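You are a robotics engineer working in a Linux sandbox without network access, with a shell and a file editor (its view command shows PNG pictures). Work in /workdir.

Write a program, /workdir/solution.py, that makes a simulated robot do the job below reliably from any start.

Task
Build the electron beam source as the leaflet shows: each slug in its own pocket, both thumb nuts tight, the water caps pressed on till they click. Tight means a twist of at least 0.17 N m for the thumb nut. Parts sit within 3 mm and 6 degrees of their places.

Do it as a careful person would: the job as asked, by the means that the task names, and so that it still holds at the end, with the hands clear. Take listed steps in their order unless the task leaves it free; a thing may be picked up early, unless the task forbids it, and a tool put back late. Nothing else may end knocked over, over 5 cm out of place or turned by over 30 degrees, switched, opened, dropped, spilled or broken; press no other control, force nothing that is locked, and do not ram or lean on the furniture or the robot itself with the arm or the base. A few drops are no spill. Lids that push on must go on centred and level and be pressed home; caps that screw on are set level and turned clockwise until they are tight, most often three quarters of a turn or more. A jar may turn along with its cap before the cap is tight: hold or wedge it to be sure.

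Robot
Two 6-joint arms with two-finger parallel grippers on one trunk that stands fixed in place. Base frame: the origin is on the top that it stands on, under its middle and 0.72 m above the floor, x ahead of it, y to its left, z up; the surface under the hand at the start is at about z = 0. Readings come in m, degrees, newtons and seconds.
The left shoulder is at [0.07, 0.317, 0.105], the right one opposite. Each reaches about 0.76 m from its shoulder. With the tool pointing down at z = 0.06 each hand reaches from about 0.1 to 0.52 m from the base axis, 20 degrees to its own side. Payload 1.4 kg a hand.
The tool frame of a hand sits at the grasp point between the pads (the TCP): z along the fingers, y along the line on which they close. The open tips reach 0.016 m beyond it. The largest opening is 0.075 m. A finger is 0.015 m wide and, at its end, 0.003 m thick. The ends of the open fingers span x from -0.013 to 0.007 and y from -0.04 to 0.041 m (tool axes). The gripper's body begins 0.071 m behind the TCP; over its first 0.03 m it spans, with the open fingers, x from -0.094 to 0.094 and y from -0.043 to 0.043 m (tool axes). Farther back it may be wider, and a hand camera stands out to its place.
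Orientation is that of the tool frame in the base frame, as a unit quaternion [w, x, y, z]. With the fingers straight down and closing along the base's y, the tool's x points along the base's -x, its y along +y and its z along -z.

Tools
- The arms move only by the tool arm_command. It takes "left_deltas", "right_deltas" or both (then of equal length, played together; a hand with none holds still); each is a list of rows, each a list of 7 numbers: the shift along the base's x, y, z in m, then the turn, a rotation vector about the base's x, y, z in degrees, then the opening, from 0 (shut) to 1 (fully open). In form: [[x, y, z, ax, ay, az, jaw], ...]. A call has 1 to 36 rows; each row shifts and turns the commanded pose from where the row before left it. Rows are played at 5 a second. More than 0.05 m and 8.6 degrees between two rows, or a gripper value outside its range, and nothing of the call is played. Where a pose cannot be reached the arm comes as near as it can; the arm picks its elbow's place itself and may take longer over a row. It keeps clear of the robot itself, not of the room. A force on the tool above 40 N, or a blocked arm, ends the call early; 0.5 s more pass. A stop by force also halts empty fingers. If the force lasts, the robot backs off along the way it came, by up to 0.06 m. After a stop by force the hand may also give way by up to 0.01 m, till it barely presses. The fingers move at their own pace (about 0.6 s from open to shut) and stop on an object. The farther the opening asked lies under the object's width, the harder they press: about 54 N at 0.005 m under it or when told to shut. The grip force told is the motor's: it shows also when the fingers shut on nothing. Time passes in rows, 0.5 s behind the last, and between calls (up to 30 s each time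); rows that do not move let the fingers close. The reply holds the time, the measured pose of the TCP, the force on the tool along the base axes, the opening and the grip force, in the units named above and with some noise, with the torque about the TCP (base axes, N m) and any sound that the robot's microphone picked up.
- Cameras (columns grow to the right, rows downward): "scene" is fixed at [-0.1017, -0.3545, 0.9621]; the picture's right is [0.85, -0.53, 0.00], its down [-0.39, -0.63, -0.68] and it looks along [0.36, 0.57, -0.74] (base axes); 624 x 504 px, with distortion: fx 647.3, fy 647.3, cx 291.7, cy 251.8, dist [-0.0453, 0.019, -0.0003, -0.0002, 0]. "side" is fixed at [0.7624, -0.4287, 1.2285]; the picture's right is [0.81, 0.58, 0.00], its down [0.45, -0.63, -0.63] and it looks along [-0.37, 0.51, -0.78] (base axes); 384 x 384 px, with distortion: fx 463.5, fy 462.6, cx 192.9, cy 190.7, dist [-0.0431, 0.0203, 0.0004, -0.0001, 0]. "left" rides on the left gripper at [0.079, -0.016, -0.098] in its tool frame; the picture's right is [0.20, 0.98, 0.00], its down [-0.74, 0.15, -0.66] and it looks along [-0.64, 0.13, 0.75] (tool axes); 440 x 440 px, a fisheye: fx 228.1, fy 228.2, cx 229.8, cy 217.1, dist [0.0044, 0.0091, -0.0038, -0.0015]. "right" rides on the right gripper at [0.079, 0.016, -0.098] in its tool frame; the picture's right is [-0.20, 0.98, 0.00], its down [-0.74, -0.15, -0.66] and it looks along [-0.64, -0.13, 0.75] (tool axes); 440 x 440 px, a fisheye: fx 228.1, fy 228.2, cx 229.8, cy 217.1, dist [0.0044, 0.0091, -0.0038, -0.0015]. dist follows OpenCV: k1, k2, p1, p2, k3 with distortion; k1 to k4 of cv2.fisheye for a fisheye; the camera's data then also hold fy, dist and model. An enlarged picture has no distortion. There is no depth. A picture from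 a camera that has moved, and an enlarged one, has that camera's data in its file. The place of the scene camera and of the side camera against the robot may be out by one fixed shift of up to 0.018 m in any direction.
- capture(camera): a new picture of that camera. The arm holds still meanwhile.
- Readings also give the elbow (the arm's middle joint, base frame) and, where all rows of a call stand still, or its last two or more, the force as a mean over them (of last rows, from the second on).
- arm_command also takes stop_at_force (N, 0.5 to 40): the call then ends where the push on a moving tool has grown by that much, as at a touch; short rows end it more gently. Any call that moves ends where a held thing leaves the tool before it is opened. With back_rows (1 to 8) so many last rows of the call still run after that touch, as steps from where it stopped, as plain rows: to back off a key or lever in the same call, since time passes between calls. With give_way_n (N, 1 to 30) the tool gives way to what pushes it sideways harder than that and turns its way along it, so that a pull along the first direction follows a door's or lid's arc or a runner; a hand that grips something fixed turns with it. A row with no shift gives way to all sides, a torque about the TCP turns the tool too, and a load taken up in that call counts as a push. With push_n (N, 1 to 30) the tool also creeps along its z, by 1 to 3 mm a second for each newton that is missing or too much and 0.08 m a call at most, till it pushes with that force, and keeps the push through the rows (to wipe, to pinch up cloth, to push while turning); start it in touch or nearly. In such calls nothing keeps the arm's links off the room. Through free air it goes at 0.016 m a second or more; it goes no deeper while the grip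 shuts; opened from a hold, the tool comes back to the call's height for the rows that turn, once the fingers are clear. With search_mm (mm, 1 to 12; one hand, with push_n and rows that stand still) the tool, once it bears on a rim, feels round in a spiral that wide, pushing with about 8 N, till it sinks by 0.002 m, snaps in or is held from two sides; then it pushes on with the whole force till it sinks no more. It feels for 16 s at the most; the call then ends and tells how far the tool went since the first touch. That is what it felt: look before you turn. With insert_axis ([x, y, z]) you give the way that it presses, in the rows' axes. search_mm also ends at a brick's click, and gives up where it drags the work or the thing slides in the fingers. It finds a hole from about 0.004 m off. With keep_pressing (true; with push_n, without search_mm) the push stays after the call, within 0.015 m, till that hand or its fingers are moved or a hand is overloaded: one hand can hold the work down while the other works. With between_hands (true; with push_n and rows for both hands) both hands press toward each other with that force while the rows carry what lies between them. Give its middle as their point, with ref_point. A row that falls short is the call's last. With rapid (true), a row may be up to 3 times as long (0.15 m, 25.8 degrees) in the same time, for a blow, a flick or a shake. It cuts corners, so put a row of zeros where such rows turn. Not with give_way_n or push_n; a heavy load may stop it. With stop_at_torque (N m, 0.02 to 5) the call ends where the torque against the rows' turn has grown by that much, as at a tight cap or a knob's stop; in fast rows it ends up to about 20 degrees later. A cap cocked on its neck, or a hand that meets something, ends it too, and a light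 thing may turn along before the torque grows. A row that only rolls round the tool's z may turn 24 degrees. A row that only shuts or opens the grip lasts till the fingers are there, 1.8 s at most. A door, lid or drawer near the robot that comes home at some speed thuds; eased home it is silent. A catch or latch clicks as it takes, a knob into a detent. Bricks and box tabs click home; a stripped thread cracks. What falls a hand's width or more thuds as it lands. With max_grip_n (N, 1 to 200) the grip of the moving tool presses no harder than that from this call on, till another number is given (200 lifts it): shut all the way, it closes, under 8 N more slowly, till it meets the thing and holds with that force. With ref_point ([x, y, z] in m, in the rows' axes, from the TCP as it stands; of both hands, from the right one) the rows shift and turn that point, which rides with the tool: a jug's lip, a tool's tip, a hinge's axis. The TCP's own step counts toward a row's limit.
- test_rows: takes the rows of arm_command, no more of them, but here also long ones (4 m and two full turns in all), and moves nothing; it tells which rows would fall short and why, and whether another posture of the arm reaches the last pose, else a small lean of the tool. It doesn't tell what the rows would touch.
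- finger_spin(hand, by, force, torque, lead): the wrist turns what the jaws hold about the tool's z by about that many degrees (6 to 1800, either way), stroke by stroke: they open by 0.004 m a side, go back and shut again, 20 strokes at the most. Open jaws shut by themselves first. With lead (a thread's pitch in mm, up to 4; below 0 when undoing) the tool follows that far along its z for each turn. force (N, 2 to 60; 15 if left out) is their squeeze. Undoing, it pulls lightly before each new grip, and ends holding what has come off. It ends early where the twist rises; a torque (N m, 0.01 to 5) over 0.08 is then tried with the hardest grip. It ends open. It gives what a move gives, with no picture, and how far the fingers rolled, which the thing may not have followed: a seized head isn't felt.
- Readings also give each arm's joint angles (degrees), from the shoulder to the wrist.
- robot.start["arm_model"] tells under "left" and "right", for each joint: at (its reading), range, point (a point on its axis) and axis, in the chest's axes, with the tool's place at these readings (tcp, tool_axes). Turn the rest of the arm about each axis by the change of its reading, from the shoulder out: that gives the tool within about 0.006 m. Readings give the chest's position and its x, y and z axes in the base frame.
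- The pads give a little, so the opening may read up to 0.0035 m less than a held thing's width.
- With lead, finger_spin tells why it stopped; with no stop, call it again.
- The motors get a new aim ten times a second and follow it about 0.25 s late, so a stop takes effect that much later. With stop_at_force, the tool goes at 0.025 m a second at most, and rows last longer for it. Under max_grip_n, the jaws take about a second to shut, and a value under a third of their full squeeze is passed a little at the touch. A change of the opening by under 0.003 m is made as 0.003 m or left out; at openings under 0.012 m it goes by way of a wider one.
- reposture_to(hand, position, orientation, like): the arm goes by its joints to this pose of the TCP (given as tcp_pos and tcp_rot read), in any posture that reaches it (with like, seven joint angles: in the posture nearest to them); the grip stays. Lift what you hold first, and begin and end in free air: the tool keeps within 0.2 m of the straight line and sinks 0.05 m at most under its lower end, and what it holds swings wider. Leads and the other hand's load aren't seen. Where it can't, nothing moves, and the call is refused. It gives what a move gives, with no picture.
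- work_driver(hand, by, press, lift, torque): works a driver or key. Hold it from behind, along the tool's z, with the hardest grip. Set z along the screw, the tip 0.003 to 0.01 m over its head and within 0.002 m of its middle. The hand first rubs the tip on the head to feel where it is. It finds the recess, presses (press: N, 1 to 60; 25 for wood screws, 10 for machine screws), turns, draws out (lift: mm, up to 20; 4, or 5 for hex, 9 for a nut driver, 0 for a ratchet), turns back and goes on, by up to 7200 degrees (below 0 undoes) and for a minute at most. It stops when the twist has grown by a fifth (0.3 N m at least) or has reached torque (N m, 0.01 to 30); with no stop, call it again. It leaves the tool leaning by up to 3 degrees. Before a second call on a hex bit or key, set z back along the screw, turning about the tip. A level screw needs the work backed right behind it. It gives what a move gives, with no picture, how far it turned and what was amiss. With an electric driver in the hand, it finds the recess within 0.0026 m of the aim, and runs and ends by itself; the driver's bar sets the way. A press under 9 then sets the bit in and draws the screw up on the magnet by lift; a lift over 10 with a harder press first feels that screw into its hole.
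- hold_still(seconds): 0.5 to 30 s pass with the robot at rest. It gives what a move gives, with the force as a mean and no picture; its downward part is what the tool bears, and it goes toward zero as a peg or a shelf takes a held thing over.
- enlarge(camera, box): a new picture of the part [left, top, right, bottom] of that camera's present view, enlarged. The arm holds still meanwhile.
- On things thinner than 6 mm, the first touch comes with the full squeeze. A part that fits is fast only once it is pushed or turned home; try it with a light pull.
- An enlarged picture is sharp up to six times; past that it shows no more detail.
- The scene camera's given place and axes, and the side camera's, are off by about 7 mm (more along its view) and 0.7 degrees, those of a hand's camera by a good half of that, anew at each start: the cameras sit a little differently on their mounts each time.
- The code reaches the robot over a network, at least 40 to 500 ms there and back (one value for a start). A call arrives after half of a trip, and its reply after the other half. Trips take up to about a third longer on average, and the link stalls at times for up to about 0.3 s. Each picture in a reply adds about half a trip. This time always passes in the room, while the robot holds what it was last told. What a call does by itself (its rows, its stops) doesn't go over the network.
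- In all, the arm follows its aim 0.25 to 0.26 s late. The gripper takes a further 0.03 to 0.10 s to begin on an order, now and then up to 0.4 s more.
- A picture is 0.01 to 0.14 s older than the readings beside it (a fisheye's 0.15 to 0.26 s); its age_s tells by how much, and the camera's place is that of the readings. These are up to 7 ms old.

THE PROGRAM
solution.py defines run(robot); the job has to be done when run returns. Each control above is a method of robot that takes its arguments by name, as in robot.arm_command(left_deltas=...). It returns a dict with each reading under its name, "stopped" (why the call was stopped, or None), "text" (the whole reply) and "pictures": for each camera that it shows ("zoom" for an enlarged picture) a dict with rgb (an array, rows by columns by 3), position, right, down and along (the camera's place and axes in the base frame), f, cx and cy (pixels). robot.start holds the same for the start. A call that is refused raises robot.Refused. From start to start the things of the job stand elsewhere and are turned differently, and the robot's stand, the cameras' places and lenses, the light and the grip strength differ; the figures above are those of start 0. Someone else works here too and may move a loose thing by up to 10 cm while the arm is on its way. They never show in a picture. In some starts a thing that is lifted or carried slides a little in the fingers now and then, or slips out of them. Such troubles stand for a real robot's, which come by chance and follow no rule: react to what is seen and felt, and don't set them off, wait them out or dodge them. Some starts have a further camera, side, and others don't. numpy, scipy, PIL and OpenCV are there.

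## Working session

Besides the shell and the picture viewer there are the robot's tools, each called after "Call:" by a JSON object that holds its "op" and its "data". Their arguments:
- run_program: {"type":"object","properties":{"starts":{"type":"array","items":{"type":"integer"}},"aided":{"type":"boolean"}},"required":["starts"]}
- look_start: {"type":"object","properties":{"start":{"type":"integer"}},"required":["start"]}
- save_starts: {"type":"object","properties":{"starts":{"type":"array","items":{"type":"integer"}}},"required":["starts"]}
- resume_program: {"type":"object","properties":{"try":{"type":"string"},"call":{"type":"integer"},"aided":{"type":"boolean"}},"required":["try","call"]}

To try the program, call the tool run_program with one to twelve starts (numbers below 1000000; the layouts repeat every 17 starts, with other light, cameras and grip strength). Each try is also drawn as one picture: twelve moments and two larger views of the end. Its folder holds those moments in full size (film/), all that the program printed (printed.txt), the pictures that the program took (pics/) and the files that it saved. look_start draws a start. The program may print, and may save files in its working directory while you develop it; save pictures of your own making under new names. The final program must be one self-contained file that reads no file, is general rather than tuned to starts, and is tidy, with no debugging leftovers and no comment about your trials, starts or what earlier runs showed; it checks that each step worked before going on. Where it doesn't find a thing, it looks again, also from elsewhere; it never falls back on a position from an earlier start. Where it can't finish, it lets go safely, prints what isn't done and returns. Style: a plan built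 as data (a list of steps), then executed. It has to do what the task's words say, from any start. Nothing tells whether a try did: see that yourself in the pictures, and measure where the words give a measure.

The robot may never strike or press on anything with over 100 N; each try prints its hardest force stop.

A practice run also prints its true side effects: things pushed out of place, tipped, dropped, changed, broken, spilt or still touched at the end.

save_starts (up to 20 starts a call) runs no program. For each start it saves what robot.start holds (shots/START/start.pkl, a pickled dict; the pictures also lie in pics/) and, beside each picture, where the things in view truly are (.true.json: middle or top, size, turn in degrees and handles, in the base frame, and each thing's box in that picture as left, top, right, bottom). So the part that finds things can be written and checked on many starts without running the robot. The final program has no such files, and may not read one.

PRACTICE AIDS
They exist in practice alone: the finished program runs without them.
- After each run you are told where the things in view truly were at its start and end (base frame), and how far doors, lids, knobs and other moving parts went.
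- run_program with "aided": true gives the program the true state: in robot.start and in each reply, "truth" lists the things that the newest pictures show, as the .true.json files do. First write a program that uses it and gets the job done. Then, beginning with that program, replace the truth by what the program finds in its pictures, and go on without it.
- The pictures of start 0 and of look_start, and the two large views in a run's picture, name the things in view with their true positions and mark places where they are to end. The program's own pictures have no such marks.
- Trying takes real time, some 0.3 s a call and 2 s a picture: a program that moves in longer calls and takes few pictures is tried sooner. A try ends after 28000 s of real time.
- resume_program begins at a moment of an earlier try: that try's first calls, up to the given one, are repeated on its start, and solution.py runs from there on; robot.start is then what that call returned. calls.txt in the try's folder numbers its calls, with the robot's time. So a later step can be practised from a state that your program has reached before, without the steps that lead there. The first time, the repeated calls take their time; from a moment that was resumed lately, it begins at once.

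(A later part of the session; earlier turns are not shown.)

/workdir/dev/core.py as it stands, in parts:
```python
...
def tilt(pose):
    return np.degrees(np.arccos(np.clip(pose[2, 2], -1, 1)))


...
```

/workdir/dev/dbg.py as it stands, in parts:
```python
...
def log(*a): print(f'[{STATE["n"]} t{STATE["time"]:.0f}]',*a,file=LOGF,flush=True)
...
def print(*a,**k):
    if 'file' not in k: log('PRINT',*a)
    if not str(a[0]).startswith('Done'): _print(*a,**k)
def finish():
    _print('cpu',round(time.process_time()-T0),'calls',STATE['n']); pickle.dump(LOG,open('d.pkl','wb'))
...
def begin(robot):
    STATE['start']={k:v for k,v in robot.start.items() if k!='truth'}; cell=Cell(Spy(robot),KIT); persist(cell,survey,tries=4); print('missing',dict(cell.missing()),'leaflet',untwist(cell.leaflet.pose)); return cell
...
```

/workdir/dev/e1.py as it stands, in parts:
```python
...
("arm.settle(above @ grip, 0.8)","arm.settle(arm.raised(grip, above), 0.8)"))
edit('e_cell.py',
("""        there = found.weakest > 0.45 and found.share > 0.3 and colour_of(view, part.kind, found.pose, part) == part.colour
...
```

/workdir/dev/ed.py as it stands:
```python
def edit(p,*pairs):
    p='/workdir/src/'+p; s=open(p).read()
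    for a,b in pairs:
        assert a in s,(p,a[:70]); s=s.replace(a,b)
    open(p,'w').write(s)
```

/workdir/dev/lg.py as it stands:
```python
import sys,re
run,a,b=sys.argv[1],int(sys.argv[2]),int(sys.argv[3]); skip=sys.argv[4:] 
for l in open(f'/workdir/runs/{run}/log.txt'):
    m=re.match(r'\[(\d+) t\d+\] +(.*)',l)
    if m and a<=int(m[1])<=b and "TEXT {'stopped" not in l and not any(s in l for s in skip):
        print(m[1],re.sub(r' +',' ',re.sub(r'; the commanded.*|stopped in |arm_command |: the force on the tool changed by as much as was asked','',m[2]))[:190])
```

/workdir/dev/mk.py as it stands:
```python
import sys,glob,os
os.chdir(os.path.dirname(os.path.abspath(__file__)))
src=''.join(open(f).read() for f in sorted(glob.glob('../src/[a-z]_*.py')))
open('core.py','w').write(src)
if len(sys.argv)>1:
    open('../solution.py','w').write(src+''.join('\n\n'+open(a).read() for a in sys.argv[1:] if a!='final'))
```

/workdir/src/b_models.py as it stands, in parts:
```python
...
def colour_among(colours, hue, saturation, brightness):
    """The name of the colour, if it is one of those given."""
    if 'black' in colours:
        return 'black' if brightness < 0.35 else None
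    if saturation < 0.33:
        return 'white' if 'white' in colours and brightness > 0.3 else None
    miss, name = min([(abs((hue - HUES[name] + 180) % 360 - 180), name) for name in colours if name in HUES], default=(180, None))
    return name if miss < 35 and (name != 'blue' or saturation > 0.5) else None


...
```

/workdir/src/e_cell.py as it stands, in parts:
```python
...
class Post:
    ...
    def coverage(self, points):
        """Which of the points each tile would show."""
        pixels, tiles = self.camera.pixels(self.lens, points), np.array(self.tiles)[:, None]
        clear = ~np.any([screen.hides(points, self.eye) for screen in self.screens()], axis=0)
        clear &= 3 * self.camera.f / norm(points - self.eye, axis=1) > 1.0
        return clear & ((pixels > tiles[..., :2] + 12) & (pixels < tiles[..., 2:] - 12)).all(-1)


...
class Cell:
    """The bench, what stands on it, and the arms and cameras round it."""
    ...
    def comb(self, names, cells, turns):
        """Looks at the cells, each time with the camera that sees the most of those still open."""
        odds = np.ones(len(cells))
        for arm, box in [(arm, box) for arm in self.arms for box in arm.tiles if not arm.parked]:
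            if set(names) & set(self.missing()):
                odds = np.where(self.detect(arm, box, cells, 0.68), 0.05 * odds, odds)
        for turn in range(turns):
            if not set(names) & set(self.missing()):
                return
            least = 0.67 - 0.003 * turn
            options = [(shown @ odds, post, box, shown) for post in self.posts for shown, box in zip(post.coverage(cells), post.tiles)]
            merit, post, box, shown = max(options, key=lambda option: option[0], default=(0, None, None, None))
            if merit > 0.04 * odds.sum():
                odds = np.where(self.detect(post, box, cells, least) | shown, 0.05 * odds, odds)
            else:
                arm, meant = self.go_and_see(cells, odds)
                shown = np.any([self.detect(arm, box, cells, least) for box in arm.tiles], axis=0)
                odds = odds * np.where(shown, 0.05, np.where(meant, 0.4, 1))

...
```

View /workdir/pics/a.png

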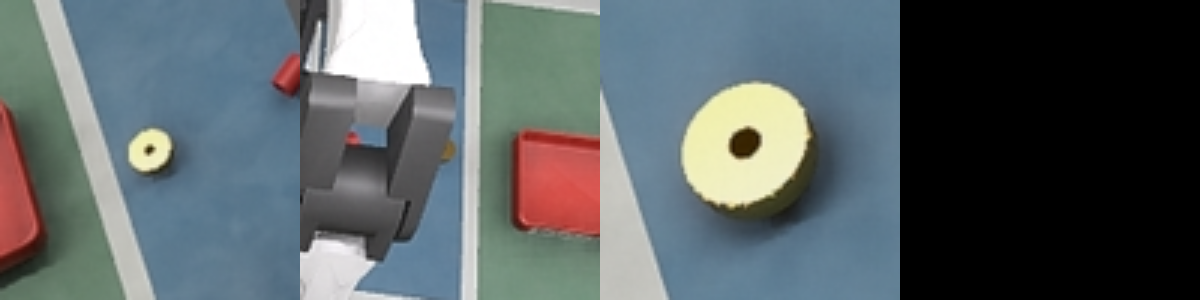

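```bash
cd /workdir/dev; python - <<'E'
from ed import edit
edit('b_models.py',
("""    if saturation < 0.33:
""","""    glare = brightness > 0.88 and 'white' not in colours
    if saturation < (0.1 if glare else 0.33):
"""))
edit('e_cell.py',
('''        """Looks at the cells, each time with the camera that sees the most of those still open."""
        odds = np.ones(len(cells))
''','''        """Looks at the cells, each time with the camera that sees the most of those still open.

        A second look from the same place promises little, so the cells get seen from several.
        """
        odds, chances = np.ones(len(cells)), {post: np.full(len(cells), 0.95) for post in self.posts}
'''),
('''            options = [(shown @ odds, post, box, shown) for post in self.posts for shown, box in zip(post.coverage(cells), post.tiles)]
''','''            options = [(shown @ (chances[post] * odds), post, box, shown)
                       for post in self.posts for shown, box in zip(post.coverage(cells), post.tiles)]
'''),
('''                odds = np.where(self.detect(post, box, cells, least) | shown, 0.05 * odds, odds)
''','''                shown = shown | self.detect(post, box, cells, least)
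                odds = odds * (1 - shown * chances[post])
                chances[post][shown] /= 4
'''))
E
cat x7.py; cat > x15.py <<'E'
_detect=Cell.detect
def detect(self,viewer,box,cells,least):
    n=len(self.parts); out=_detect(self,viewer,box,cells,least)
    log('DETECT',getattr(viewer,'side',None) or viewer.camera.name,out.sum(),[p.name for p in self.parts[n:]]); SEQ.append((getattr(viewer,'side',None) or viewer.camera.name)[:2]+'+'*(len(self.parts)-n)); return out
Cell.detect=detect; SEQ=[]
_ca=colour_among
def colour_among(colours,h,s,b): return _ca(colours,h,s,min(b,0.87))
def run(robot):
    cell=begin(robot); print(' '.join(SEQ)); print([(p.name,round(tilt(p.pose))) for p in cell.parts if tilt(p.pose)>20]); finish()
E
python mk.py dbg.py x15.py
```

```text
def run(robot): proceed(begin(robot),0)
```

Call:
{"op": "run_program", "data": {"starts": [131]}}

```text
start 131: the program ran to its end; ended at 193 s after 105 calls; force stops 0; side effects: none; picture: runs/042_start131/film.png
truly, at the start (base frame, m): crucible liner middle [0.142, 0.105, 0.009], turned -169.0 degrees; copper slug middle [0.535, 0.235, 0.012], turned 72.0 degrees; crucible liner middle [0.261, 0.122, 0.009], turned -126.0 degrees; alumina slug middle [0.282, 0.24, 0.012], turned 97.0 degrees; crucible liner middle [0.163, -0.031, 0.009], turned 2.0 degrees; nitride slug middle [0.224, 0.331, 0.012], turned 80.0 degrees; crucible liner middle [0.228, 0.227, 0.009], turned -21.0 degrees; chromia slug middle [0.236, 0.041, 0.012], turned -103.0 degrees; divider cross middle [0.421, 0.159, 0.026], turned -86.0 degrees; pole piece middle [0.455, -0.255, 0.038], turned -90.0 degrees; pole piece middle [0.455, -0.325, 0.038], turned 90.0 degrees; ceramic insulator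 middle [0.232, -0.2, 0.009], turned 58.0 degrees; ceramic insulator middle [0.181, -0.393, 0.009], turned -7.0 degrees; emitter block middle [0.127, -0.477, 0.007], turned 159.0 degrees; thumb nut middle [0.178, -0.147, 0.007], turned 178.0 degrees; thumb nut middle [0.363, -0.47, 0.007], turned -121.0 degrees
truly, at the end (base frame, m): crucible liner middle [0.142, 0.105, 0.009], turned -169.0 degrees; copper slug middle [0.535, 0.235, 0.012], turned 72.0 degrees; crucible liner middle [0.261, 0.122, 0.009], turned -126.0 degrees; alumina slug middle [0.282, 0.24, 0.012], turned 97.0 degrees; crucible liner middle [0.163, -0.031, 0.009], turned 2.0 degrees; nitride slug middle [0.224, 0.331, 0.012], turned 80.0 degrees; crucible liner middle [0.228, 0.227, 0.009], turned -21.0 degrees; chromia slug middle [0.236, 0.041, 0.012], turned -103.0 degrees; divider cross middle [0.421, 0.159, 0.026], turned -86.0 degrees; pole piece middle [0.455, -0.255, 0.038], turned -90.0 degrees; pole piece middle [0.455, -0.325, 0.038], turned 90.0 degrees; ceramic insulator middle [0.232, -0.2, 0.009], turned 58.0 degrees; ceramic insulator middle [0.181, -0.393, 0.009], turned -7.0 degrees; emitter block middle [0.127, -0.477, 0.007], turned 159.0 degrees; thumb nut middle [0.178, -0.147, 0.007], turned 178.0 degrees; thumb nut middle [0.363, -0.47, 0.007], turned -121.0 degrees
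missing {} leaflet [220.3  49.4   0.    0.    0.    7.7]
sc+++++++ sc++++ sc+++ sc+++ si sc si sc sc ri ri si le le ri ri si le le ri ri ri ri le le le le le le ri ri sc ri ri ri ri si+
[('red cap', 90), ('blue cap', 90)]
cpu 30 calls 105
```

```bash
cd /workdir/dev; python mk.py dbg.py x7.py; grep -l leant ../runs/041*/log.txt; python lg.py 041_start125 0 1100 | grep -n -B12 -A6 "nut stops at" | cut -c1-170; python lg.py 041_start127 0 1100 | grep -B4 -A3 "cannot reach" | cut -c1-170
```

```text
288-722 fit confirm NUT 0.88 w0.85 sh1.00 e106 [-1.5 -0.8 -0. -0.2 0.5 6. ] at [-156.7 -208.8 -0. ]
289-724 fit confirm NUT 0.89 w0.87 sh1.00 e108 [ 0. -0.6 0. -0.1 -0.1 -3.1] at [-155.9 -209.1 0. ]
290-729 TAKE nut 23.7 53.0
291-731 fit look_at_plate PLATE 0.76 w0.74 sh0.55 e457 [-0.8 0.8 0.8 0.1 -0. 0.2] at [-0.8 0.8 0.8]
292-732 fit inspect_load NUT 0.86 w0.83 sh0.78 e76 [ 0.6 0.2 0.6 -0.6 0.4 0.5] at [-93.3 -25.6 71. ]
293-739 fit look_at_plate PLATE 0.75 w0.71 sh0.51 e401 [ 0.5 -1.1 0.3 -0. 0. -0.3] at [ 0.5 -1.1 0.3]
294-740 fit inspect_load NUT 0.88 w0.84 sh0.78 e80 [-0. 0. -0. 0. 0. 0.] at [-93.4 -25.9 58.7]
295-747 STOP row 3 (right hand)
296-748 STOP row 4 (right hand)
297-748 LOWER nut 5.9 0.9
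298-749 TEXT {'the right tool went since the first touch': [-0.0007, -0.0004, 0.0]} the right tool went since the first touch: [-0.0007, -0.0004, 0.0]
299-749 FEEL_IN nut 5.1
300:749 PRINT Trouble: the nut stops at +5 mm from its seat
301-749 STATE recover 749
302-752 fit inspect_load NUT 0.90 w0.87 sh0.77 e83 [ 0. 0. 0. 0.3 -0.2 -0. ] at [-88.9 -18.3 83.9]
303-752 LEG nut right cost 18 hold 10 from [0. 0. 0.] to [-93. -26. 50.1] j [ 0. -214. 185. 207. -1. -3.] [ 52. 19. 97. 70. 5. -40.]
304-754 fit look_at_plate PLATE 0.83 w0.82 sh0.18 e198 [-0.6 -0.9 0.3 0.1 0.3 -0.2] at [-0.6 -0.9 0.3]
305-755 fit inspect_load NUT 0.87 w0.86 sh0.77 e78 [ 0. -0. 0.1 -0.1 -0.3 -0.3] at [-93.4 -27.8 70.3]
306-762 fit look_at_plate PLATE 0.82 w0.81 sh0.19 e194 [-0.9 0.6 0.1 0.1 0.1 0.2] at [-0.9 0.6 0.1]
664 STATE 16 664
664 LEG nut right cost 28 hold 10 from [ 198.8 -359.9 0. ] to [-93. -26. 50.1] j [ -23. 46. 66. 64. 9. -112.] [ 37. 17. 99. 71. 6. -32.]
667 fit confirm NUT 0.82 w0.81 sh1.00 e90 [-1.8 -2. -1.8 -0.5 0.5 0. ] at [ 197.1 -361.9 -1.8]
669 fit confirm NUT 0.83 w0.81 sh1.00 e90 [-1. -0.6 -1.1 -0.4 0. -9.7] at [ 197.2 -362. -1.2]
669 PRINT Trouble: the hand cannot reach there
669 STATE recover 669
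672 LEG nut right cost 39 hold 10 from [ 197.6 -361.7 -0.2] to [-93. -26. 50.1] j [ -7. 54. 52. 73. -11. 103.] [ 37. 17. 99. 71. 6. -33.]
675 fit confirm NUT 0.88 w0.86 sh1.00 e104 [ 1.3 3. -0.4 -0.5 0.2 -1.2] at [ 198.9 -358.7 -0.6]
```

Call:
{"op": "run_program", "data": {"starts": [131,137,138,139,140,141,142,143,144,145,146,147]}}

```text
start 131: the program ran to its end; ended at 1421 s after 975 calls; force stops 0; side effects: none; picture: runs/043_start131/film.png
truly, at the start (base frame, m): crucible liner middle [0.142, 0.105, 0.009], turned -169.0 degrees; copper slug middle [0.535, 0.235, 0.012], turned 72.0 degrees; crucible liner middle [0.261, 0.122, 0.009], turned -126.0 degrees; alumina slug middle [0.282, 0.24, 0.012], turned 97.0 degrees; crucible liner middle [0.163, -0.031, 0.009], turned 2.0 degrees; nitride slug middle [0.224, 0.331, 0.012], turned 80.0 degrees; crucible liner middle [0.228, 0.227, 0.009], turned -21.0 degrees; chromia slug middle [0.236, 0.041, 0.012], turned -103.0 degrees; divider cross middle [0.421, 0.159, 0.026], turned -86.0 degrees; pole piece middle [0.455, -0.255, 0.038], turned -90.0 degrees; pole piece middle [0.455, -0.325, 0.038], turned 90.0 degrees; ceramic insulator middle [0.232, -0.2, 0.009], turned 58.0 degrees; ceramic insulator middle [0.181, -0.393, 0.009], turned -7.0 degrees; emitter block middle [0.127, -0.477, 0.007], turned 159.0 degrees; thumb nut middle [0.178, -0.147, 0.007], turned 178.0 degrees; thumb nut middle [0.363, -0.47, 0.007], turned -121.0 degrees
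truly, at the end (base frame, m): crucible liner middle [0.385, -0.101, 0.052], turned -37.0 degrees; copper slug middle [0.335, -0.049, 0.059], turned 27.0 degrees; crucible liner middle [0.334, -0.099, 0.051], turned -157.0 degrees; alumina slug middle [0.336, -0.1, 0.059], turned 155.0 degrees; crucible liner middle [0.385, -0.049, 0.051], turned -133.0 degrees; nitride slug middle [0.386, -0.1, 0.059], turned -31.0 degrees; crucible liner middle [0.334, -0.05, 0.052], turned 54.0 degrees; chromia slug middle [0.385, -0.05, 0.059], turned -139.0 degrees; divider cross middle [0.36, -0.074, 0.068], turned -89.0 degrees; pole piece middle [0.36, 0.01, 0.045], turned -90.0 degrees; pole piece middle [0.36, -0.16, 0.045], turned -90.0 degrees; ceramic insulator middle [0.252, -0.049, 0.021], turned 69.0 degrees; ceramic insulator middle [0.252, -0.101, 0.021], turned 179.0 degrees; emitter block middle [0.252, -0.075, 0.037], turned -90.0 degrees; thumb nut middle [0.252, -0.101, 0.051], turned 158.0 degrees; thumb nut middle [0.252, -0.049, 0.051], turned -44.0 degrees
missing {} leaflet [220.6  48.6   0.    0.    0.    7.6]
Trouble: the pole piece has slid in the fingers
Trouble: the pole piece is not where it was
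Trouble: the emitter stops at +10 mm from its seat
Trouble: the blue cap does not click
Trouble: the red cap does not click
all done
cpu 96 calls 975

start 137: the program ran to its end; ended at 1363 s after 871 calls; force stops 0; side effects: none; picture: runs/043_start137/film.png
truly, at the start (base frame, m): crucible liner middle [0.205, -0.057, 0.009], turned 11.0 degrees; copper slug middle [0.407, 0.22, 0.012], turned -86.0 degrees; crucible liner middle [0.486, 0.183, 0.009], turned -22.0 degrees; alumina slug middle [0.199, 0.092, 0.012], turned -80.0 degrees; crucible liner middle [0.269, 0.307, 0.009], turned 16.0 degrees; nitride slug middle [0.34, 0.169, 0.012], turned -175.0 degrees; crucible liner middle [0.265, 0.385, 0.009], turned 85.0 degrees; chromia slug middle [0.45, 0.364, 0.012], turned 158.0 degrees; divider cross middle [0.163, 0.187, 0.026], turned 0.0 degrees; pole piece middle [0.455, -0.155, 0.038], turned -90.0 degrees; pole piece middle [0.455, -0.225, 0.038], turned 90.0 degrees; ceramic insulator middle [0.511, -0.075, 0.009], turned 150.0 degrees; ceramic insulator middle [0.196, -0.16, 0.009], turned -77.0 degrees; emitter block middle [0.534, -0.334, 0.007], turned -166.0 degrees; thumb nut middle [0.274, -0.243, 0.007], turned -67.0 degrees; thumb nut middle [0.218, -0.108, 0.007], turned 94.0 degrees
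truly, at the end (base frame, m): crucible liner middle [0.384, 0.0, 0.052], turned 88.0 degrees; copper slug middle [0.334, 0.05, 0.059], turned -89.0 degrees; crucible liner middle [0.335, 0.001, 0.052], turned 100.0 degrees; alumina slug middle [0.336, 0.001, 0.059], turned -153.0 degrees; crucible liner middle [0.385, 0.05, 0.051], turned -93.0 degrees; nitride slug middle [0.383, 0.001, 0.059], turned 170.0 degrees; crucible liner middle [0.335, 0.05, 0.052], turned 28.0 degrees; chromia slug middle [0.385, 0.049, 0.059], turned 19.0 degrees; divider cross middle [0.359, 0.024, 0.068], turned 90.0 degrees; pole piece middle [0.36, 0.11, 0.045], turned -90.0 degrees; pole piece middle [0.36, -0.06, 0.045], turned -90.0 degrees; ceramic insulator middle [0.252, -0.001, 0.021], turned 177.0 degrees; ceramic insulator middle [0.252, 0.051, 0.021], turned 3.0 degrees; emitter block middle [0.252, 0.026, 0.037], turned -90.0 degrees; thumb nut middle [0.252, 0.051, 0.051], turned -71.0 degrees; thumb nut middle [0.252, -0.001, 0.051], turned 145.0 degrees
missing {} leaflet [221.8 -45.5   0.    0.    0.    3.1]
Trouble: the liner is not where it was
all done
cpu 79 calls 871

start 138: the program ran to its end; ended at 1313 s after 872 calls; force stops 0; side effects: none; picture: runs/043_start138/film.png
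truly, at the start (base frame, m): crucible liner middle [0.278, 0.155, 0.009], turned -179.0 degrees; copper slug middle [0.218, 0.085, 0.012], turned -168.0 degrees; crucible liner middle [0.435, 0.247, 0.009], turned -79.0 degrees; alumina slug middle [0.546, 0.275, 0.012], turned -146.0 degrees; crucible liner middle [0.499, -0.083, 0.009], turned -119.0 degrees; nitride slug middle [0.326, 0.28, 0.012], turned -132.0 degrees; crucible liner middle [0.204, 0.246, 0.009], turned -173.0 degrees; chromia slug middle [0.548, 0.21, 0.012], turned -132.0 degrees; divider cross middle [0.392, 0.104, 0.026], turned 137.0 degrees; pole piece middle [0.455, -0.255, 0.038], turned -90.0 degrees; pole piece middle [0.455, -0.325, 0.038], turned 90.0 degrees; ceramic insulator middle [0.543, -0.032, 0.009], turned -19.0 degrees; ceramic insulator middle [0.18, -0.023, 0.009], turned 37.0 degrees; emitter block middle [0.171, -0.223, 0.007], turned 96.0 degrees; thumb nut middle [0.227, -0.505, 0.007], turned -106.0 degrees; thumb nut middle [0.318, -0.455, 0.007], turned 51.0 degrees
truly, at the end (base frame, m): crucible liner middle [0.385, -0.1, 0.052], turned 151.0 degrees; copper slug middle [0.335, -0.05, 0.059], turned -170.0 degrees; crucible liner middle [0.334, -0.1, 0.052], turned -121.0 degrees; alumina slug middle [0.334, -0.099, 0.059], turned 170.0 degrees; crucible liner middle [0.384, -0.049, 0.052], turned -115.0 degrees; nitride slug middle [0.384, -0.101, 0.059], turned 123.0 degrees; crucible liner middle [0.334, -0.05, 0.051], turned 25.0 degrees; chromia slug middle [0.384, -0.048, 0.059], turned -171.0 degrees; divider cross middle [0.359, -0.076, 0.068], turned 90.0 degrees; pole piece middle [0.36, 0.01, 0.045], turned -90.0 degrees; pole piece middle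 [0.36, -0.16, 0.045], turned -90.0 degrees; ceramic insulator middle [0.252, -0.101, 0.021], turned -140.0 degrees; ceramic insulator middle [0.252, -0.049, 0.021], turned 54.0 degrees; emitter block middle [0.251, -0.075, 0.037], turned 90.0 degrees; thumb nut middle [0.252, -0.101, 0.051], turned -25.0 degrees; thumb nut middle [0.252, -0.049, 0.051], turned 129.0 degrees
missing {} leaflet [243.9   1.4   0.    0.    0.    0.7]
Trouble: the red cap does not click
all done
cpu 81 calls 872

start 139: the program ran to its end; ended at 1725 s after 1028 calls; force stops 0; side effects: none; picture: runs/043_start139/film.png
truly, at the start (base frame, m): crucible liner middle [0.325, 0.111, 0.009], turned -2.0 degrees; copper slug middle [0.332, 0.258, 0.012], turned 68.0 degrees; crucible liner middle [0.169, 0.184, 0.009], turned 61.0 degrees; alumina slug middle [0.546, 0.176, 0.012], turned 9.0 degrees; crucible liner middle [0.154, 0.0, 0.009], turned -148.0 degrees; nitride slug middle [0.618, 0.186, 0.012], turned -17.0 degrees; crucible liner middle [0.437, 0.262, 0.009], turned -120.0 degrees; chromia slug middle [0.249, 0.073, 0.012], turned -127.0 degrees; divider cross middle [0.445, 0.135, 0.026], turned -82.0 degrees; pole piece middle [0.455, -0.255, 0.038], turned -90.0 degrees; pole piece middle [0.455, -0.325, 0.038], turned 90.0 degrees; ceramic insulator middle [0.413, -0.2, 0.009], turned -101.0 degrees; ceramic insulator middle [0.466, 0.045, 0.009], turned -126.0 degrees; emitter block middle [0.241, -0.339, 0.007], turned 116.0 degrees; thumb nut middle [0.267, -0.474, 0.007], turned 168.0 degrees; thumb nut middle [0.338, -0.325, 0.007], turned -40.0 degrees
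truly, at the end (base frame, m): crucible liner middle [0.384, -0.1, 0.052], turned -38.0 degrees; copper slug middle [0.334, -0.05, 0.059], turned 29.0 degrees; crucible liner middle [0.334, -0.05, 0.052], turned -75.0 degrees; alumina slug middle [0.334, -0.099, 0.059], turned -26.0 degrees; crucible liner middle [0.385, -0.05, 0.051], turned 91.0 degrees; nitride slug middle [0.385, -0.099, 0.06], turned -141.0 degrees; crucible liner middle [0.335, -0.099, 0.051], turned -177.0 degrees; chromia slug middle [0.385, -0.05, 0.059], turned -134.0 degrees; divider cross middle [0.36, -0.075, 0.068], turned -90.0 degrees; pole piece middle [0.36, 0.01, 0.045], turned -90.0 degrees; pole piece middle [0.36, -0.16, 0.045], turned -90.0 degrees; ceramic insulator middle [0.252, -0.049, 0.021], turned 31.0 degrees; ceramic insulator middle [0.252, -0.101, 0.021], turned -109.0 degrees; emitter block middle [0.252, -0.075, 0.037], turned -90.0 degrees; thumb nut middle [0.252, -0.101, 0.051], turned -107.0 degrees; thumb nut middle [0.252, -0.049, 0.051], turned -108.0 degrees
missing {} leaflet [194.2   7.6   0.    0.    0.   -2.2]
Trouble: the right arm did not get there: stopped in row 7 (right hand): the held thing left the tool; the commanded pose is now the measured one
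LOST green slug [-16.8  81.4  78.7]
Trouble: the left arm did not get there: stopped in row 5 (left hand): the held thing left the tool; the commanded pose is now the measured one
LOST cross [ 89.4 134.7  78.6]
Trouble: the right arm did not get there: stopped in row 6 (right hand): the held thing left the tool; the commanded pose is now the measured one
LOST blue cap [-16.6 131.8  91.1]
Trouble: the red cap does not click
all done
cpu 113 calls 1028

start 140: the program ran to its end; ended at 1661 s after 923 calls; force stops 0; side effects: none; picture: runs/043_start140/film.png
truly, at the start (base frame, m): crucible liner middle [0.201, 0.467, 0.009], turned -22.0 degrees; copper slug middle [0.233, 0.528, 0.012], turned -2.0 degrees; crucible liner middle [0.255, 0.395, 0.009], turned 132.0 degrees; alumina slug middle [0.512, 0.626, 0.012], turned -23.0 degrees; crucible liner middle [0.482, 0.245, 0.009], turned -45.0 degrees; nitride slug middle [0.184, 0.257, 0.012], turned 107.0 degrees; crucible liner middle [0.118, 0.539, 0.009], turned 147.0 degrees; chromia slug middle [0.392, 0.633, 0.012], turned -115.0 degrees; divider cross middle [0.378, 0.495, 0.026], turned -120.0 degrees; pole piece middle [0.455, 0.045, 0.038], turned -90.0 degrees; pole piece middle [0.455, -0.025, 0.038], turned 90.0 degrees; ceramic insulator middle [0.172, 0.202, 0.009], turned -177.0 degrees; ceramic insulator middle [0.246, 0.104, 0.009], turned -41.0 degrees; emitter block middle [0.241, -0.051, 0.007], turned 0.0 degrees; thumb nut middle [0.305, -0.122, 0.007], turned 69.0 degrees; thumb nut middle [0.16, 0.098, 0.007], turned -168.0 degrees
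truly, at the end (base frame, m): crucible liner middle [0.384, 0.2, 0.052], turned -79.0 degrees; copper slug middle [0.335, 0.25, 0.059], turned -69.0 degrees; crucible liner middle [0.334, 0.199, 0.051], turned 90.0 degrees; alumina slug middle [0.333, 0.2, 0.059], turned -65.0 degrees; crucible liner middle [0.335, 0.249, 0.052], turned -59.0 degrees; nitride slug middle [0.384, 0.2, 0.06], turned 34.0 degrees; crucible liner middle [0.384, 0.25, 0.052], turned 54.0 degrees; chromia slug middle [0.385, 0.251, 0.059], turned -135.0 degrees; divider cross middle [0.359, 0.225, 0.068], turned -180.0 degrees; pole piece middle [0.36, 0.31, 0.045], turned -90.0 degrees; pole piece middle [0.36, 0.14, 0.045], turned -90.0 degrees; ceramic insulator middle [0.252, 0.199, 0.021], turned 105.0 degrees; ceramic insulator middle [0.252, 0.251, 0.021], turned -73.0 degrees; emitter block middle [0.252, 0.224, 0.037], turned -91.0 degrees; thumb nut middle [0.252, 0.199, 0.051], turned -154.0 degrees; thumb nut middle [0.252, 0.251, 0.051], turned -109.0 degrees
missing {} leaflet [220.1 -25.1   0.    0.    0.   -3.6]
all done
cpu 82 calls 923

start 141: the program ran to its end; ended at 1396 s after 909 calls; force stops 0; side effects: none; picture: runs/043_start141/film.png
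truly, at the start (base frame, m): crucible liner middle [0.195, 0.189, 0.009], turned 102.0 degrees; copper slug middle [0.195, 0.032, 0.012], turned -55.0 degrees; crucible liner middle [0.385, 0.33, 0.009], turned -67.0 degrees; alumina slug middle [0.517, 0.168, 0.012], turned -144.0 degrees; crucible liner middle [0.27, 0.141, 0.009], turned 177.0 degrees; nitride slug middle [0.419, 0.267, 0.012], turned -65.0 degrees; crucible liner middle [0.134, 0.194, 0.009], turned 73.0 degrees; chromia slug middle [0.508, 0.331, 0.012], turned 66.0 degrees; divider cross middle [0.418, 0.172, 0.026], turned -169.0 degrees; pole piece middle [0.455, -0.205, 0.038], turned -90.0 degrees; pole piece middle [0.455, -0.275, 0.038], turned 90.0 degrees; ceramic insulator middle [0.271, -0.381, 0.009], turned -60.0 degrees; ceramic insulator middle [0.412, -0.149, 0.009], turned 12.0 degrees; emitter block middle [0.396, -0.393, 0.007], turned 94.0 degrees; thumb nut middle [0.266, -0.302, 0.007], turned -36.0 degrees; thumb nut middle [0.196, -0.291, 0.007], turned 99.0 degrees
truly, at the end (base frame, m): crucible liner middle [0.385, -0.049, 0.052], turned -15.0 degrees; copper slug middle [0.335, 0.0, 0.059], turned -164.0 degrees; crucible liner middle [0.384, 0.001, 0.051], turned -112.0 degrees; alumina slug middle [0.335, -0.051, 0.059], turned 173.0 degrees; crucible liner middle [0.334, -0.05, 0.052], turned 167.0 degrees; nitride slug middle [0.386, -0.05, 0.06], turned -97.0 degrees; crucible liner middle [0.335, 0.0, 0.052], turned -61.0 degrees; chromia slug middle [0.384, 0.0, 0.059], turned 18.0 degrees; divider cross middle [0.36, -0.026, 0.068], turned 180.0 degrees; pole piece middle [0.36, 0.06, 0.045], turned -90.0 degrees; pole piece middle [0.36, -0.11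, 0.045], turned -90.0 degrees; ceramic insulator middle [0.252, 0.001, 0.021], turned 45.0 degrees; ceramic insulator middle [0.252, -0.051, 0.021], turned 149.0 degrees; emitter block middle [0.252, -0.025, 0.037], turned -90.0 degrees; thumb nut middle [0.252, 0.001, 0.051], turned 24.0 degrees; thumb nut middle [0.252, -0.051, 0.051], turned -142.0 degrees
missing {} leaflet [ 229.4 -113.3    0.     0.     0.    -3.9]
Trouble: the emitter stops at +11 mm from its seat
all done
cpu 83 calls 909

start 142: the program ran to its end; ended at 2122 s after 1150 calls; force stops 0; side effects: none; picture: runs/043_start142/film.png
truly, at the start (base frame, m): crucible liner middle [0.064, 0.094, 0.009], turned 28.0 degrees; copper slug middle [0.351, 0.115, 0.012], turned 36.0 degrees; crucible liner middle [0.195, 0.257, 0.009], turned 2.0 degrees; alumina slug middle [0.22, 0.351, 0.012], turned 81.0 degrees; crucible liner middle [0.457, 0.016, 0.009], turned 98.0 degrees; nitride slug middle [0.347, 0.182, 0.012], turned 131.0 degrees; crucible liner middle [0.265, 0.102, 0.009], turned -74.0 degrees; chromia slug middle [0.284, 0.207, 0.012], turned -51.0 degrees; divider cross middle [0.475, 0.275, 0.026], turned 135.0 degrees; pole piece middle [0.405, -0.205, 0.038], turned -90.0 degrees; pole piece middle [0.405, -0.275, 0.038], turned 90.0 degrees; ceramic insulator middle [0.203, 0.126, 0.009], turned 90.0 degrees; ceramic insulator middle [0.502, -0.275, 0.009], turned 133.0 degrees; emitter block middle [0.257, -0.375, 0.007], turned -102.0 degrees; thumb nut middle [0.393, -0.351, 0.007], turned 142.0 degrees; thumb nut middle [0.14, -0.233, 0.007], turned 132.0 degrees
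truly, at the end (base frame, m): crucible liner middle [0.334, -0.05, 0.052], turned -62.0 degrees; copper slug middle [0.285, 0.0, 0.059], turned 88.0 degrees; crucible liner middle [0.284, 0.001, 0.052], turned -88.0 degrees; alumina slug middle [0.284, -0.051, 0.059], turned 110.0 degrees; crucible liner middle [0.285, -0.049, 0.051], turned 71.0 degrees; nitride slug middle [0.335, -0.051, 0.059], turned 113.0 degrees; crucible liner middle [0.335, 0.0, 0.052], turned 15.0 degrees; chromia slug middle [0.335, 0.0, 0.059], turned 36.0 degrees; divider cross middle [0.31, -0.025, 0.068], turned 90.0 degrees; pole piece middle [0.31, 0.06, 0.045], turned -91.0 degrees; pole piece middle [0.31, -0.11, 0.045], turned -90.0 degrees; ceramic insulator middle [0.202, 0.001, 0.021], turned 96.0 degrees; ceramic insulator middle [0.202, -0.051, 0.021], turned -46.0 degrees; emitter block middle [0.203, -0.025, 0.037], turned 90.0 degrees; thumb nut middle [0.202, 0.001, 0.051], turned -168.0 degrees; thumb nut middle [0.202, -0.051, 0.051], turned -65.0 degrees
missing {} leaflet [230.1   1.    0.    0.    0.   -0.3]
Trouble: the nut has been moved
Trouble: the blue cap is not where it was
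Trouble: no blue cap is found
Trouble: the blue cap is not where it was
Trouble: the blue cap does not click
all done
cpu 159 calls 1150

start 143: the program ran to its end; ended at 1531 s after 888 calls; force stops 0; side effects: none; picture: runs/043_start143/film.png
truly, at the start (base frame, m): crucible liner middle [0.116, 0.466, 0.009], turned -106.0 degrees; copper slug middle [0.271, 0.474, 0.012], turned 9.0 degrees; crucible liner middle [0.233, 0.415, 0.009], turned 22.0 degrees; alumina slug middle [0.516, 0.55, 0.012], turned -108.0 degrees; crucible liner middle [0.524, 0.291, 0.009], turned 78.0 degrees; nitride slug middle [0.185, 0.51, 0.012], turned -36.0 degrees; crucible liner middle [0.416, 0.614, 0.009], turned -154.0 degrees; chromia slug middle [0.313, 0.599, 0.012], turned -165.0 degrees; divider cross middle [0.359, 0.508, 0.026], turned -173.0 degrees; pole piece middle [0.455, 0.045, 0.038], turned -90.0 degrees; pole piece middle [0.455, -0.025, 0.038], turned 90.0 degrees; ceramic insulator middle [0.191, 0.271, 0.009], turned -119.0 degrees; ceramic insulator middle [0.516, -0.077, 0.009], turned 160.0 degrees; emitter block middle [0.507, 0.122, 0.007], turned -165.0 degrees; thumb nut middle [0.109, -0.02, 0.007], turned -161.0 degrees; thumb nut middle [0.296, 0.084, 0.007], turned 156.0 degrees
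truly, at the end (base frame, m): crucible liner middle [0.385, 0.199, 0.052], turned 148.0 degrees; copper slug middle [0.335, 0.25, 0.059], turned -40.0 degrees; crucible liner middle [0.385, 0.249, 0.052], turned -20.0 degrees; alumina slug middle [0.335, 0.2, 0.059], turned -158.0 degrees; crucible liner middle [0.334, 0.2, 0.052], turned 73.0 degrees; nitride slug middle [0.384, 0.2, 0.059], turned -141.0 degrees; crucible liner middle [0.334, 0.25, 0.052], turned -34.0 degrees; chromia slug middle [0.384, 0.25, 0.059], turned -149.0 degrees; divider cross middle [0.359, 0.225, 0.068], turned -90.0 degrees; pole piece middle [0.36, 0.31, 0.045], turned -90.0 degrees; pole piece middle [0.36, 0.14, 0.045], turned -90.0 degrees; ceramic insulator middle [0.252, 0.251, 0.021], turned 124.0 degrees; ceramic insulator middle [0.252, 0.199, 0.021], turned -162.0 degrees; emitter block middle [0.252, 0.226, 0.037], turned 90.0 degrees; thumb nut middle [0.252, 0.199, 0.051], turned -117.0 degrees; thumb nut middle [0.252, 0.251, 0.051], turned -175.0 degrees
missing {} leaflet [236.1  36.8   0.    0.    0.   -1.3]
all done
cpu 74 calls 888

start 144: the program ran to its end; ended at 1446 s after 993 calls; force stops 0; side effects: none; picture: runs/043_start144/film.png
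truly, at the start (base frame, m): crucible liner middle [0.143, -0.069, 0.009], turned 73.0 degrees; copper slug middle [0.282, 0.099, 0.012], turned 163.0 degrees; crucible liner middle [0.113, 0.165, 0.009], turned -39.0 degrees; alumina slug middle [0.279, 0.29, 0.012], turned 169.0 degrees; crucible liner middle [0.522, 0.057, 0.009], turned 61.0 degrees; nitride slug middle [0.214, -0.059, 0.012], turned 101.0 degrees; crucible liner middle [0.27, 0.047, 0.009], turned 101.0 degrees; chromia slug middle [0.386, 0.107, 0.012], turned -92.0 degrees; divider cross middle [0.487, 0.185, 0.026], turned -19.0 degrees; pole piece middle [0.455, -0.255, 0.038], turned -90.0 degrees; pole piece middle [0.455, -0.325, 0.038], turned 90.0 degrees; ceramic insulator middle [0.182, -0.209, 0.009], turned 77.0 degrees; ceramic insulator middle [0.539, -0.139, 0.009], turned -11.0 degrees; emitter block middle [0.316, -0.424, 0.007], turned -178.0 degrees; thumb nut middle [0.546, -0.434, 0.007], turned -166.0 degrees; thumb nut middle [0.199, -0.5, 0.007], turned 64.0 degrees
truly, at the end (base frame, m): crucible liner middle [0.385, -0.05, 0.052], turned -77.0 degrees; copper slug middle [0.334, -0.048, 0.06], turned 47.0 degrees; crucible liner middle [0.335, -0.049, 0.052], turned -142.0 degrees; alumina slug middle [0.336, -0.101, 0.059], turned 7.0 degrees; crucible liner middle [0.335, -0.099, 0.052], turned 32.0 degrees; nitride slug middle [0.384, -0.1, 0.06], turned 29.0 degrees; crucible liner middle [0.384, -0.1, 0.052], turned 57.0 degrees; chromia slug middle [0.386, -0.05, 0.059], turned 60.0 degrees; divider cross middle [0.359, -0.075, 0.068], turned -90.0 degrees; pole piece middle [0.36, 0.01, 0.045], turned -90.0 degrees; pole piece middle [0.36, -0.16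, 0.045], turned -90.0 degrees; ceramic insulator middle [0.252, -0.049, 0.021], turned 172.0 degrees; ceramic insulator middle [0.252, -0.101, 0.021], turned 14.0 degrees; emitter block middle [0.251, -0.075, 0.037], turned -90.0 degrees; thumb nut middle [0.252, -0.101, 0.051], turned -139.0 degrees; thumb nut middle [0.252, -0.049, 0.051], turned -174.0 degrees
missing {} leaflet [234.3  16.7   0.    0.    0.   -1.9]
Trouble: the right arm did not get there: stopped in row 13 (right hand): the held thing left the tool; the commanded pose is now the measured one
LOST yellow slug [-35.5  11.7  83.3]
Trouble: the pole piece has slid in the fingers
Trouble: the right arm did not get there: stopped in row 6 (right hand): the held thing left the tool; the commanded pose is now the measured one
LOST nut [ 199.7 -358.9   52.5]
Trouble: the right arm did not get there: stopped in row 15 (right hand): the held thing left the tool; the commanded pose is now the measured one
LOST nut [  70.9 -225.    86.3]
all done
cpu 97 calls 993

start 145: the program ran to its end; ended at 1438 s after 982 calls; force stops 0; side effects: none; picture: runs/043_start145/film.png
truly, at the start (base frame, m): crucible liner middle [0.179, 0.521, 0.009], turned 42.0 degrees; copper slug middle [0.154, 0.409, 0.012], turned -37.0 degrees; crucible liner middle [0.247, 0.352, 0.009], turned -43.0 degrees; alumina slug middle [0.38, 0.544, 0.012], turned 82.0 degrees; crucible liner middle [0.295, 0.608, 0.009], turned 22.0 degrees; nitride slug middle [0.55, 0.425, 0.012], turned -90.0 degrees; crucible liner middle [0.187, 0.196, 0.009], turned 48.0 degrees; chromia slug middle [0.444, 0.555, 0.012], turned -149.0 degrees; divider cross middle [0.387, 0.38, 0.026], turned -38.0 degrees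; pole piece middle [0.455, 0.045, 0.038], turned -90.0 degrees; pole piece middle [0.455, -0.025, 0.038], turned 90.0 degrees; ceramic insulator middle [0.405, -0.1, 0.009], turned 39.0 degrees; ceramic insulator middle [0.285, 0.039, 0.009], turned 66.0 degrees; emitter block middle [0.06, -0.115, 0.007], turned -54.0 degrees; thumb nut middle [0.359, -0.092, 0.007], turned -55.0 degrees; thumb nut middle [0.406, 0.103, 0.007], turned 9.0 degrees
truly, at the end (base frame, m): crucible liner middle [0.384, 0.25, 0.052], turned -28.0 degrees; copper slug middle [0.333, 0.25, 0.059], turned -135.0 degrees; crucible liner middle [0.334, 0.2, 0.051], turned -109.0 degrees; alumina slug middle [0.335, 0.2, 0.059], turned -48.0 degrees; crucible liner middle [0.384, 0.2, 0.052], turned 9.0 degrees; nitride slug middle [0.383, 0.2, 0.059], turned -130.0 degrees; crucible liner middle [0.334, 0.25, 0.052], turned 41.0 degrees; chromia slug middle [0.383, 0.25, 0.059], turned 168.0 degrees; divider cross middle [0.359, 0.225, 0.068], turned 0.0 degrees; pole piece middle [0.36, 0.31, 0.045], turned -90.0 degrees; pole piece middle [0.36, 0.14, 0.045], turned -90.0 degrees; ceramic insulator middle [0.252, 0.199, 0.021], turned 73.0 degrees; ceramic insulator middle [0.252, 0.251, 0.021], turned 19.0 degrees; emitter block middle [0.252, 0.225, 0.037], turned -91.0 degrees; thumb nut middle [0.252, 0.199, 0.051], turned -139.0 degrees; thumb nut middle [0.252, 0.251, 0.051], turned 63.0 degrees
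missing {} leaflet [240.8   2.4   0.    0.    0.    0.3]
all done
cpu 100 calls 982

start 146: the program ran to its end; ended at 1464 s after 946 calls; force stops 0; side effects: none; picture: runs/043_start146/film.png
truly, at the start (base frame, m): crucible liner middle [0.41, 0.571, 0.009], turned -121.0 degrees; copper slug middle [0.103, 0.505, 0.012], turned 53.0 degrees; crucible liner middle [0.265, 0.577, 0.009], turned 93.0 degrees; alumina slug middle [0.26, 0.456, 0.012], turned -168.0 degrees; crucible liner middle [0.428, 0.3, 0.009], turned 170.0 degrees; nitride slug middle [0.159, 0.188, 0.012], turned -135.0 degrees; crucible liner middle [0.187, 0.406, 0.009], turned -89.0 degrees; chromia slug middle [0.303, 0.418, 0.012], turned -106.0 degrees; divider cross middle [0.425, 0.422, 0.026], turned 34.0 degrees; pole piece middle [0.405, -0.005, 0.038], turned -90.0 degrees; pole piece middle [0.405, -0.075, 0.038], turned 90.0 degrees; ceramic insulator middle [0.172, 0.354, 0.009], turned -107.0 degrees; ceramic insulator middle [0.423, 0.159, 0.009], turned -60.0 degrees; emitter block middle [0.215, 0.03, 0.007], turned 124.0 degrees; thumb nut middle [0.445, 0.066, 0.007], turned 100.0 degrees; thumb nut middle [0.08, 0.125, 0.007], turned 72.0 degrees
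truly, at the end (base frame, m): crucible liner middle [0.285, 0.201, 0.052], turned -80.0 degrees; copper slug middle [0.285, 0.2, 0.059], turned -38.0 degrees; crucible liner middle [0.335, 0.15, 0.052], turned 79.0 degrees; alumina slug middle [0.285, 0.15, 0.059], turned 125.0 degrees; crucible liner middle [0.335, 0.201, 0.052], turned 143.0 degrees; nitride slug middle [0.335, 0.15, 0.059], turned -171.0 degrees; crucible liner middle [0.284, 0.15, 0.052], turned -178.0 degrees; chromia slug middle [0.333, 0.2, 0.059], turned -154.0 degrees; divider cross middle [0.311, 0.176, 0.068], turned 0.0 degrees; pole piece middle [0.31, 0.26, 0.045], turned -90.0 degrees; pole piece middle [0.31, 0.09, 0.045], turned -90.0 degrees; ceramic insulator middle [0.202, 0.201, 0.021], turned -151.0 degrees; emitter block middle [0.201, 0.175, 0.037], turned 90.0 degrees; thumb nut middle [0.202, 0.149, 0.051], turned 97.0 degrees; thumb nut middle [0.202, 0.201, 0.051], turned 121.0 degrees; water cap middle [0.395, 0.21, 0.051], turned 123.0 degrees
missing {} leaflet [217.3 -66.7   0.    0.    0.   -1.8]
all done
cpu 81 calls 946

start 147: the program ran to its end; ended at 1710 s after 989 calls; force stops 0; side effects: none; picture: runs/043_start147/film.png
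truly, at the start (base frame, m): crucible liner middle [0.284, 0.281, 0.009], turned -154.0 degrees; copper slug middle [0.382, 0.052, 0.012], turned -124.0 degrees; crucible liner middle [0.268, 0.207, 0.009], turned -80.0 degrees; alumina slug middle [0.087, -0.053, 0.012], turned 33.0 degrees; crucible liner middle [0.259, 0.061, 0.009], turned 66.0 degrees; nitride slug middle [-0.025, 0.266, 0.012], turned -168.0 degrees; crucible liner middle [0.105, 0.009, 0.009], turned -178.0 degrees; chromia slug middle [0.389, 0.282, 0.012], turned -170.0 degrees; divider cross middle [0.368, 0.162, 0.026], turned 101.0 degrees; pole piece middle [0.355, -0.255, 0.038], turned -90.0 degrees; pole piece middle [0.355, -0.325, 0.038], turned 90.0 degrees; ceramic insulator middle [0.118, -0.4, 0.009], turned -134.0 degrees; ceramic insulator middle [0.411, -0.097, 0.009], turned 85.0 degrees; emitter block middle [0.053, -0.15, 0.007], turned -104.0 degrees; thumb nut middle [0.312, -0.392, 0.007], turned 47.0 degrees; water cap middle [0.147, 0.08, 0.009], turned 48.0 degrees
truly, at the end (base frame, m): crucible liner middle [0.235, -0.05, 0.052], turned 56.0 degrees; copper slug middle [0.234, -0.05, 0.059], turned -158.0 degrees; crucible liner middle [0.234, -0.1, 0.052], turned -128.0 degrees; alumina slug middle [0.234, -0.101, 0.059], turned 10.0 degrees; crucible liner middle [0.285, -0.051, 0.051], turned 159.0 degrees; nitride slug middle [0.284, -0.101, 0.059], turned 11.0 degrees; crucible liner middle [0.284, -0.1, 0.052], turned 148.0 degrees; chromia slug middle [0.284, -0.049, 0.059], turned 141.0 degrees; divider cross middle [0.26, -0.075, 0.068], turned 90.0 degrees; pole piece middle [0.26, 0.01, 0.045], turned -90.0 degrees; pole piece middle [0.26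, -0.16, 0.045], turned -90.0 degrees; ceramic insulator middle [0.152, -0.101, 0.021], turned -58.0 degrees; ceramic insulator middle [0.152, -0.049, 0.021], turned -134.0 degrees; emitter block middle [0.152, -0.074, 0.037], turned -90.0 degrees; thumb nut middle [0.152, -0.049, 0.051], turned 131.0 degrees; water cap middle [0.345, -0.04, 0.051], turned 119.0 degrees
missing {} leaflet [217.1  26.    0.    0.    0.    4.1]
Trouble: the liner has been moved
Trouble: the yellow slug does not show well from over it
Trouble: the yellow slug has been moved
Trouble: the right arm did not get there: stopped in row 19 (right hand): the held thing left the tool; the commanded pose is now the measured one
LOST red cap [  93.9 -129.    76.9]
all done
cpu 138 calls 989
```

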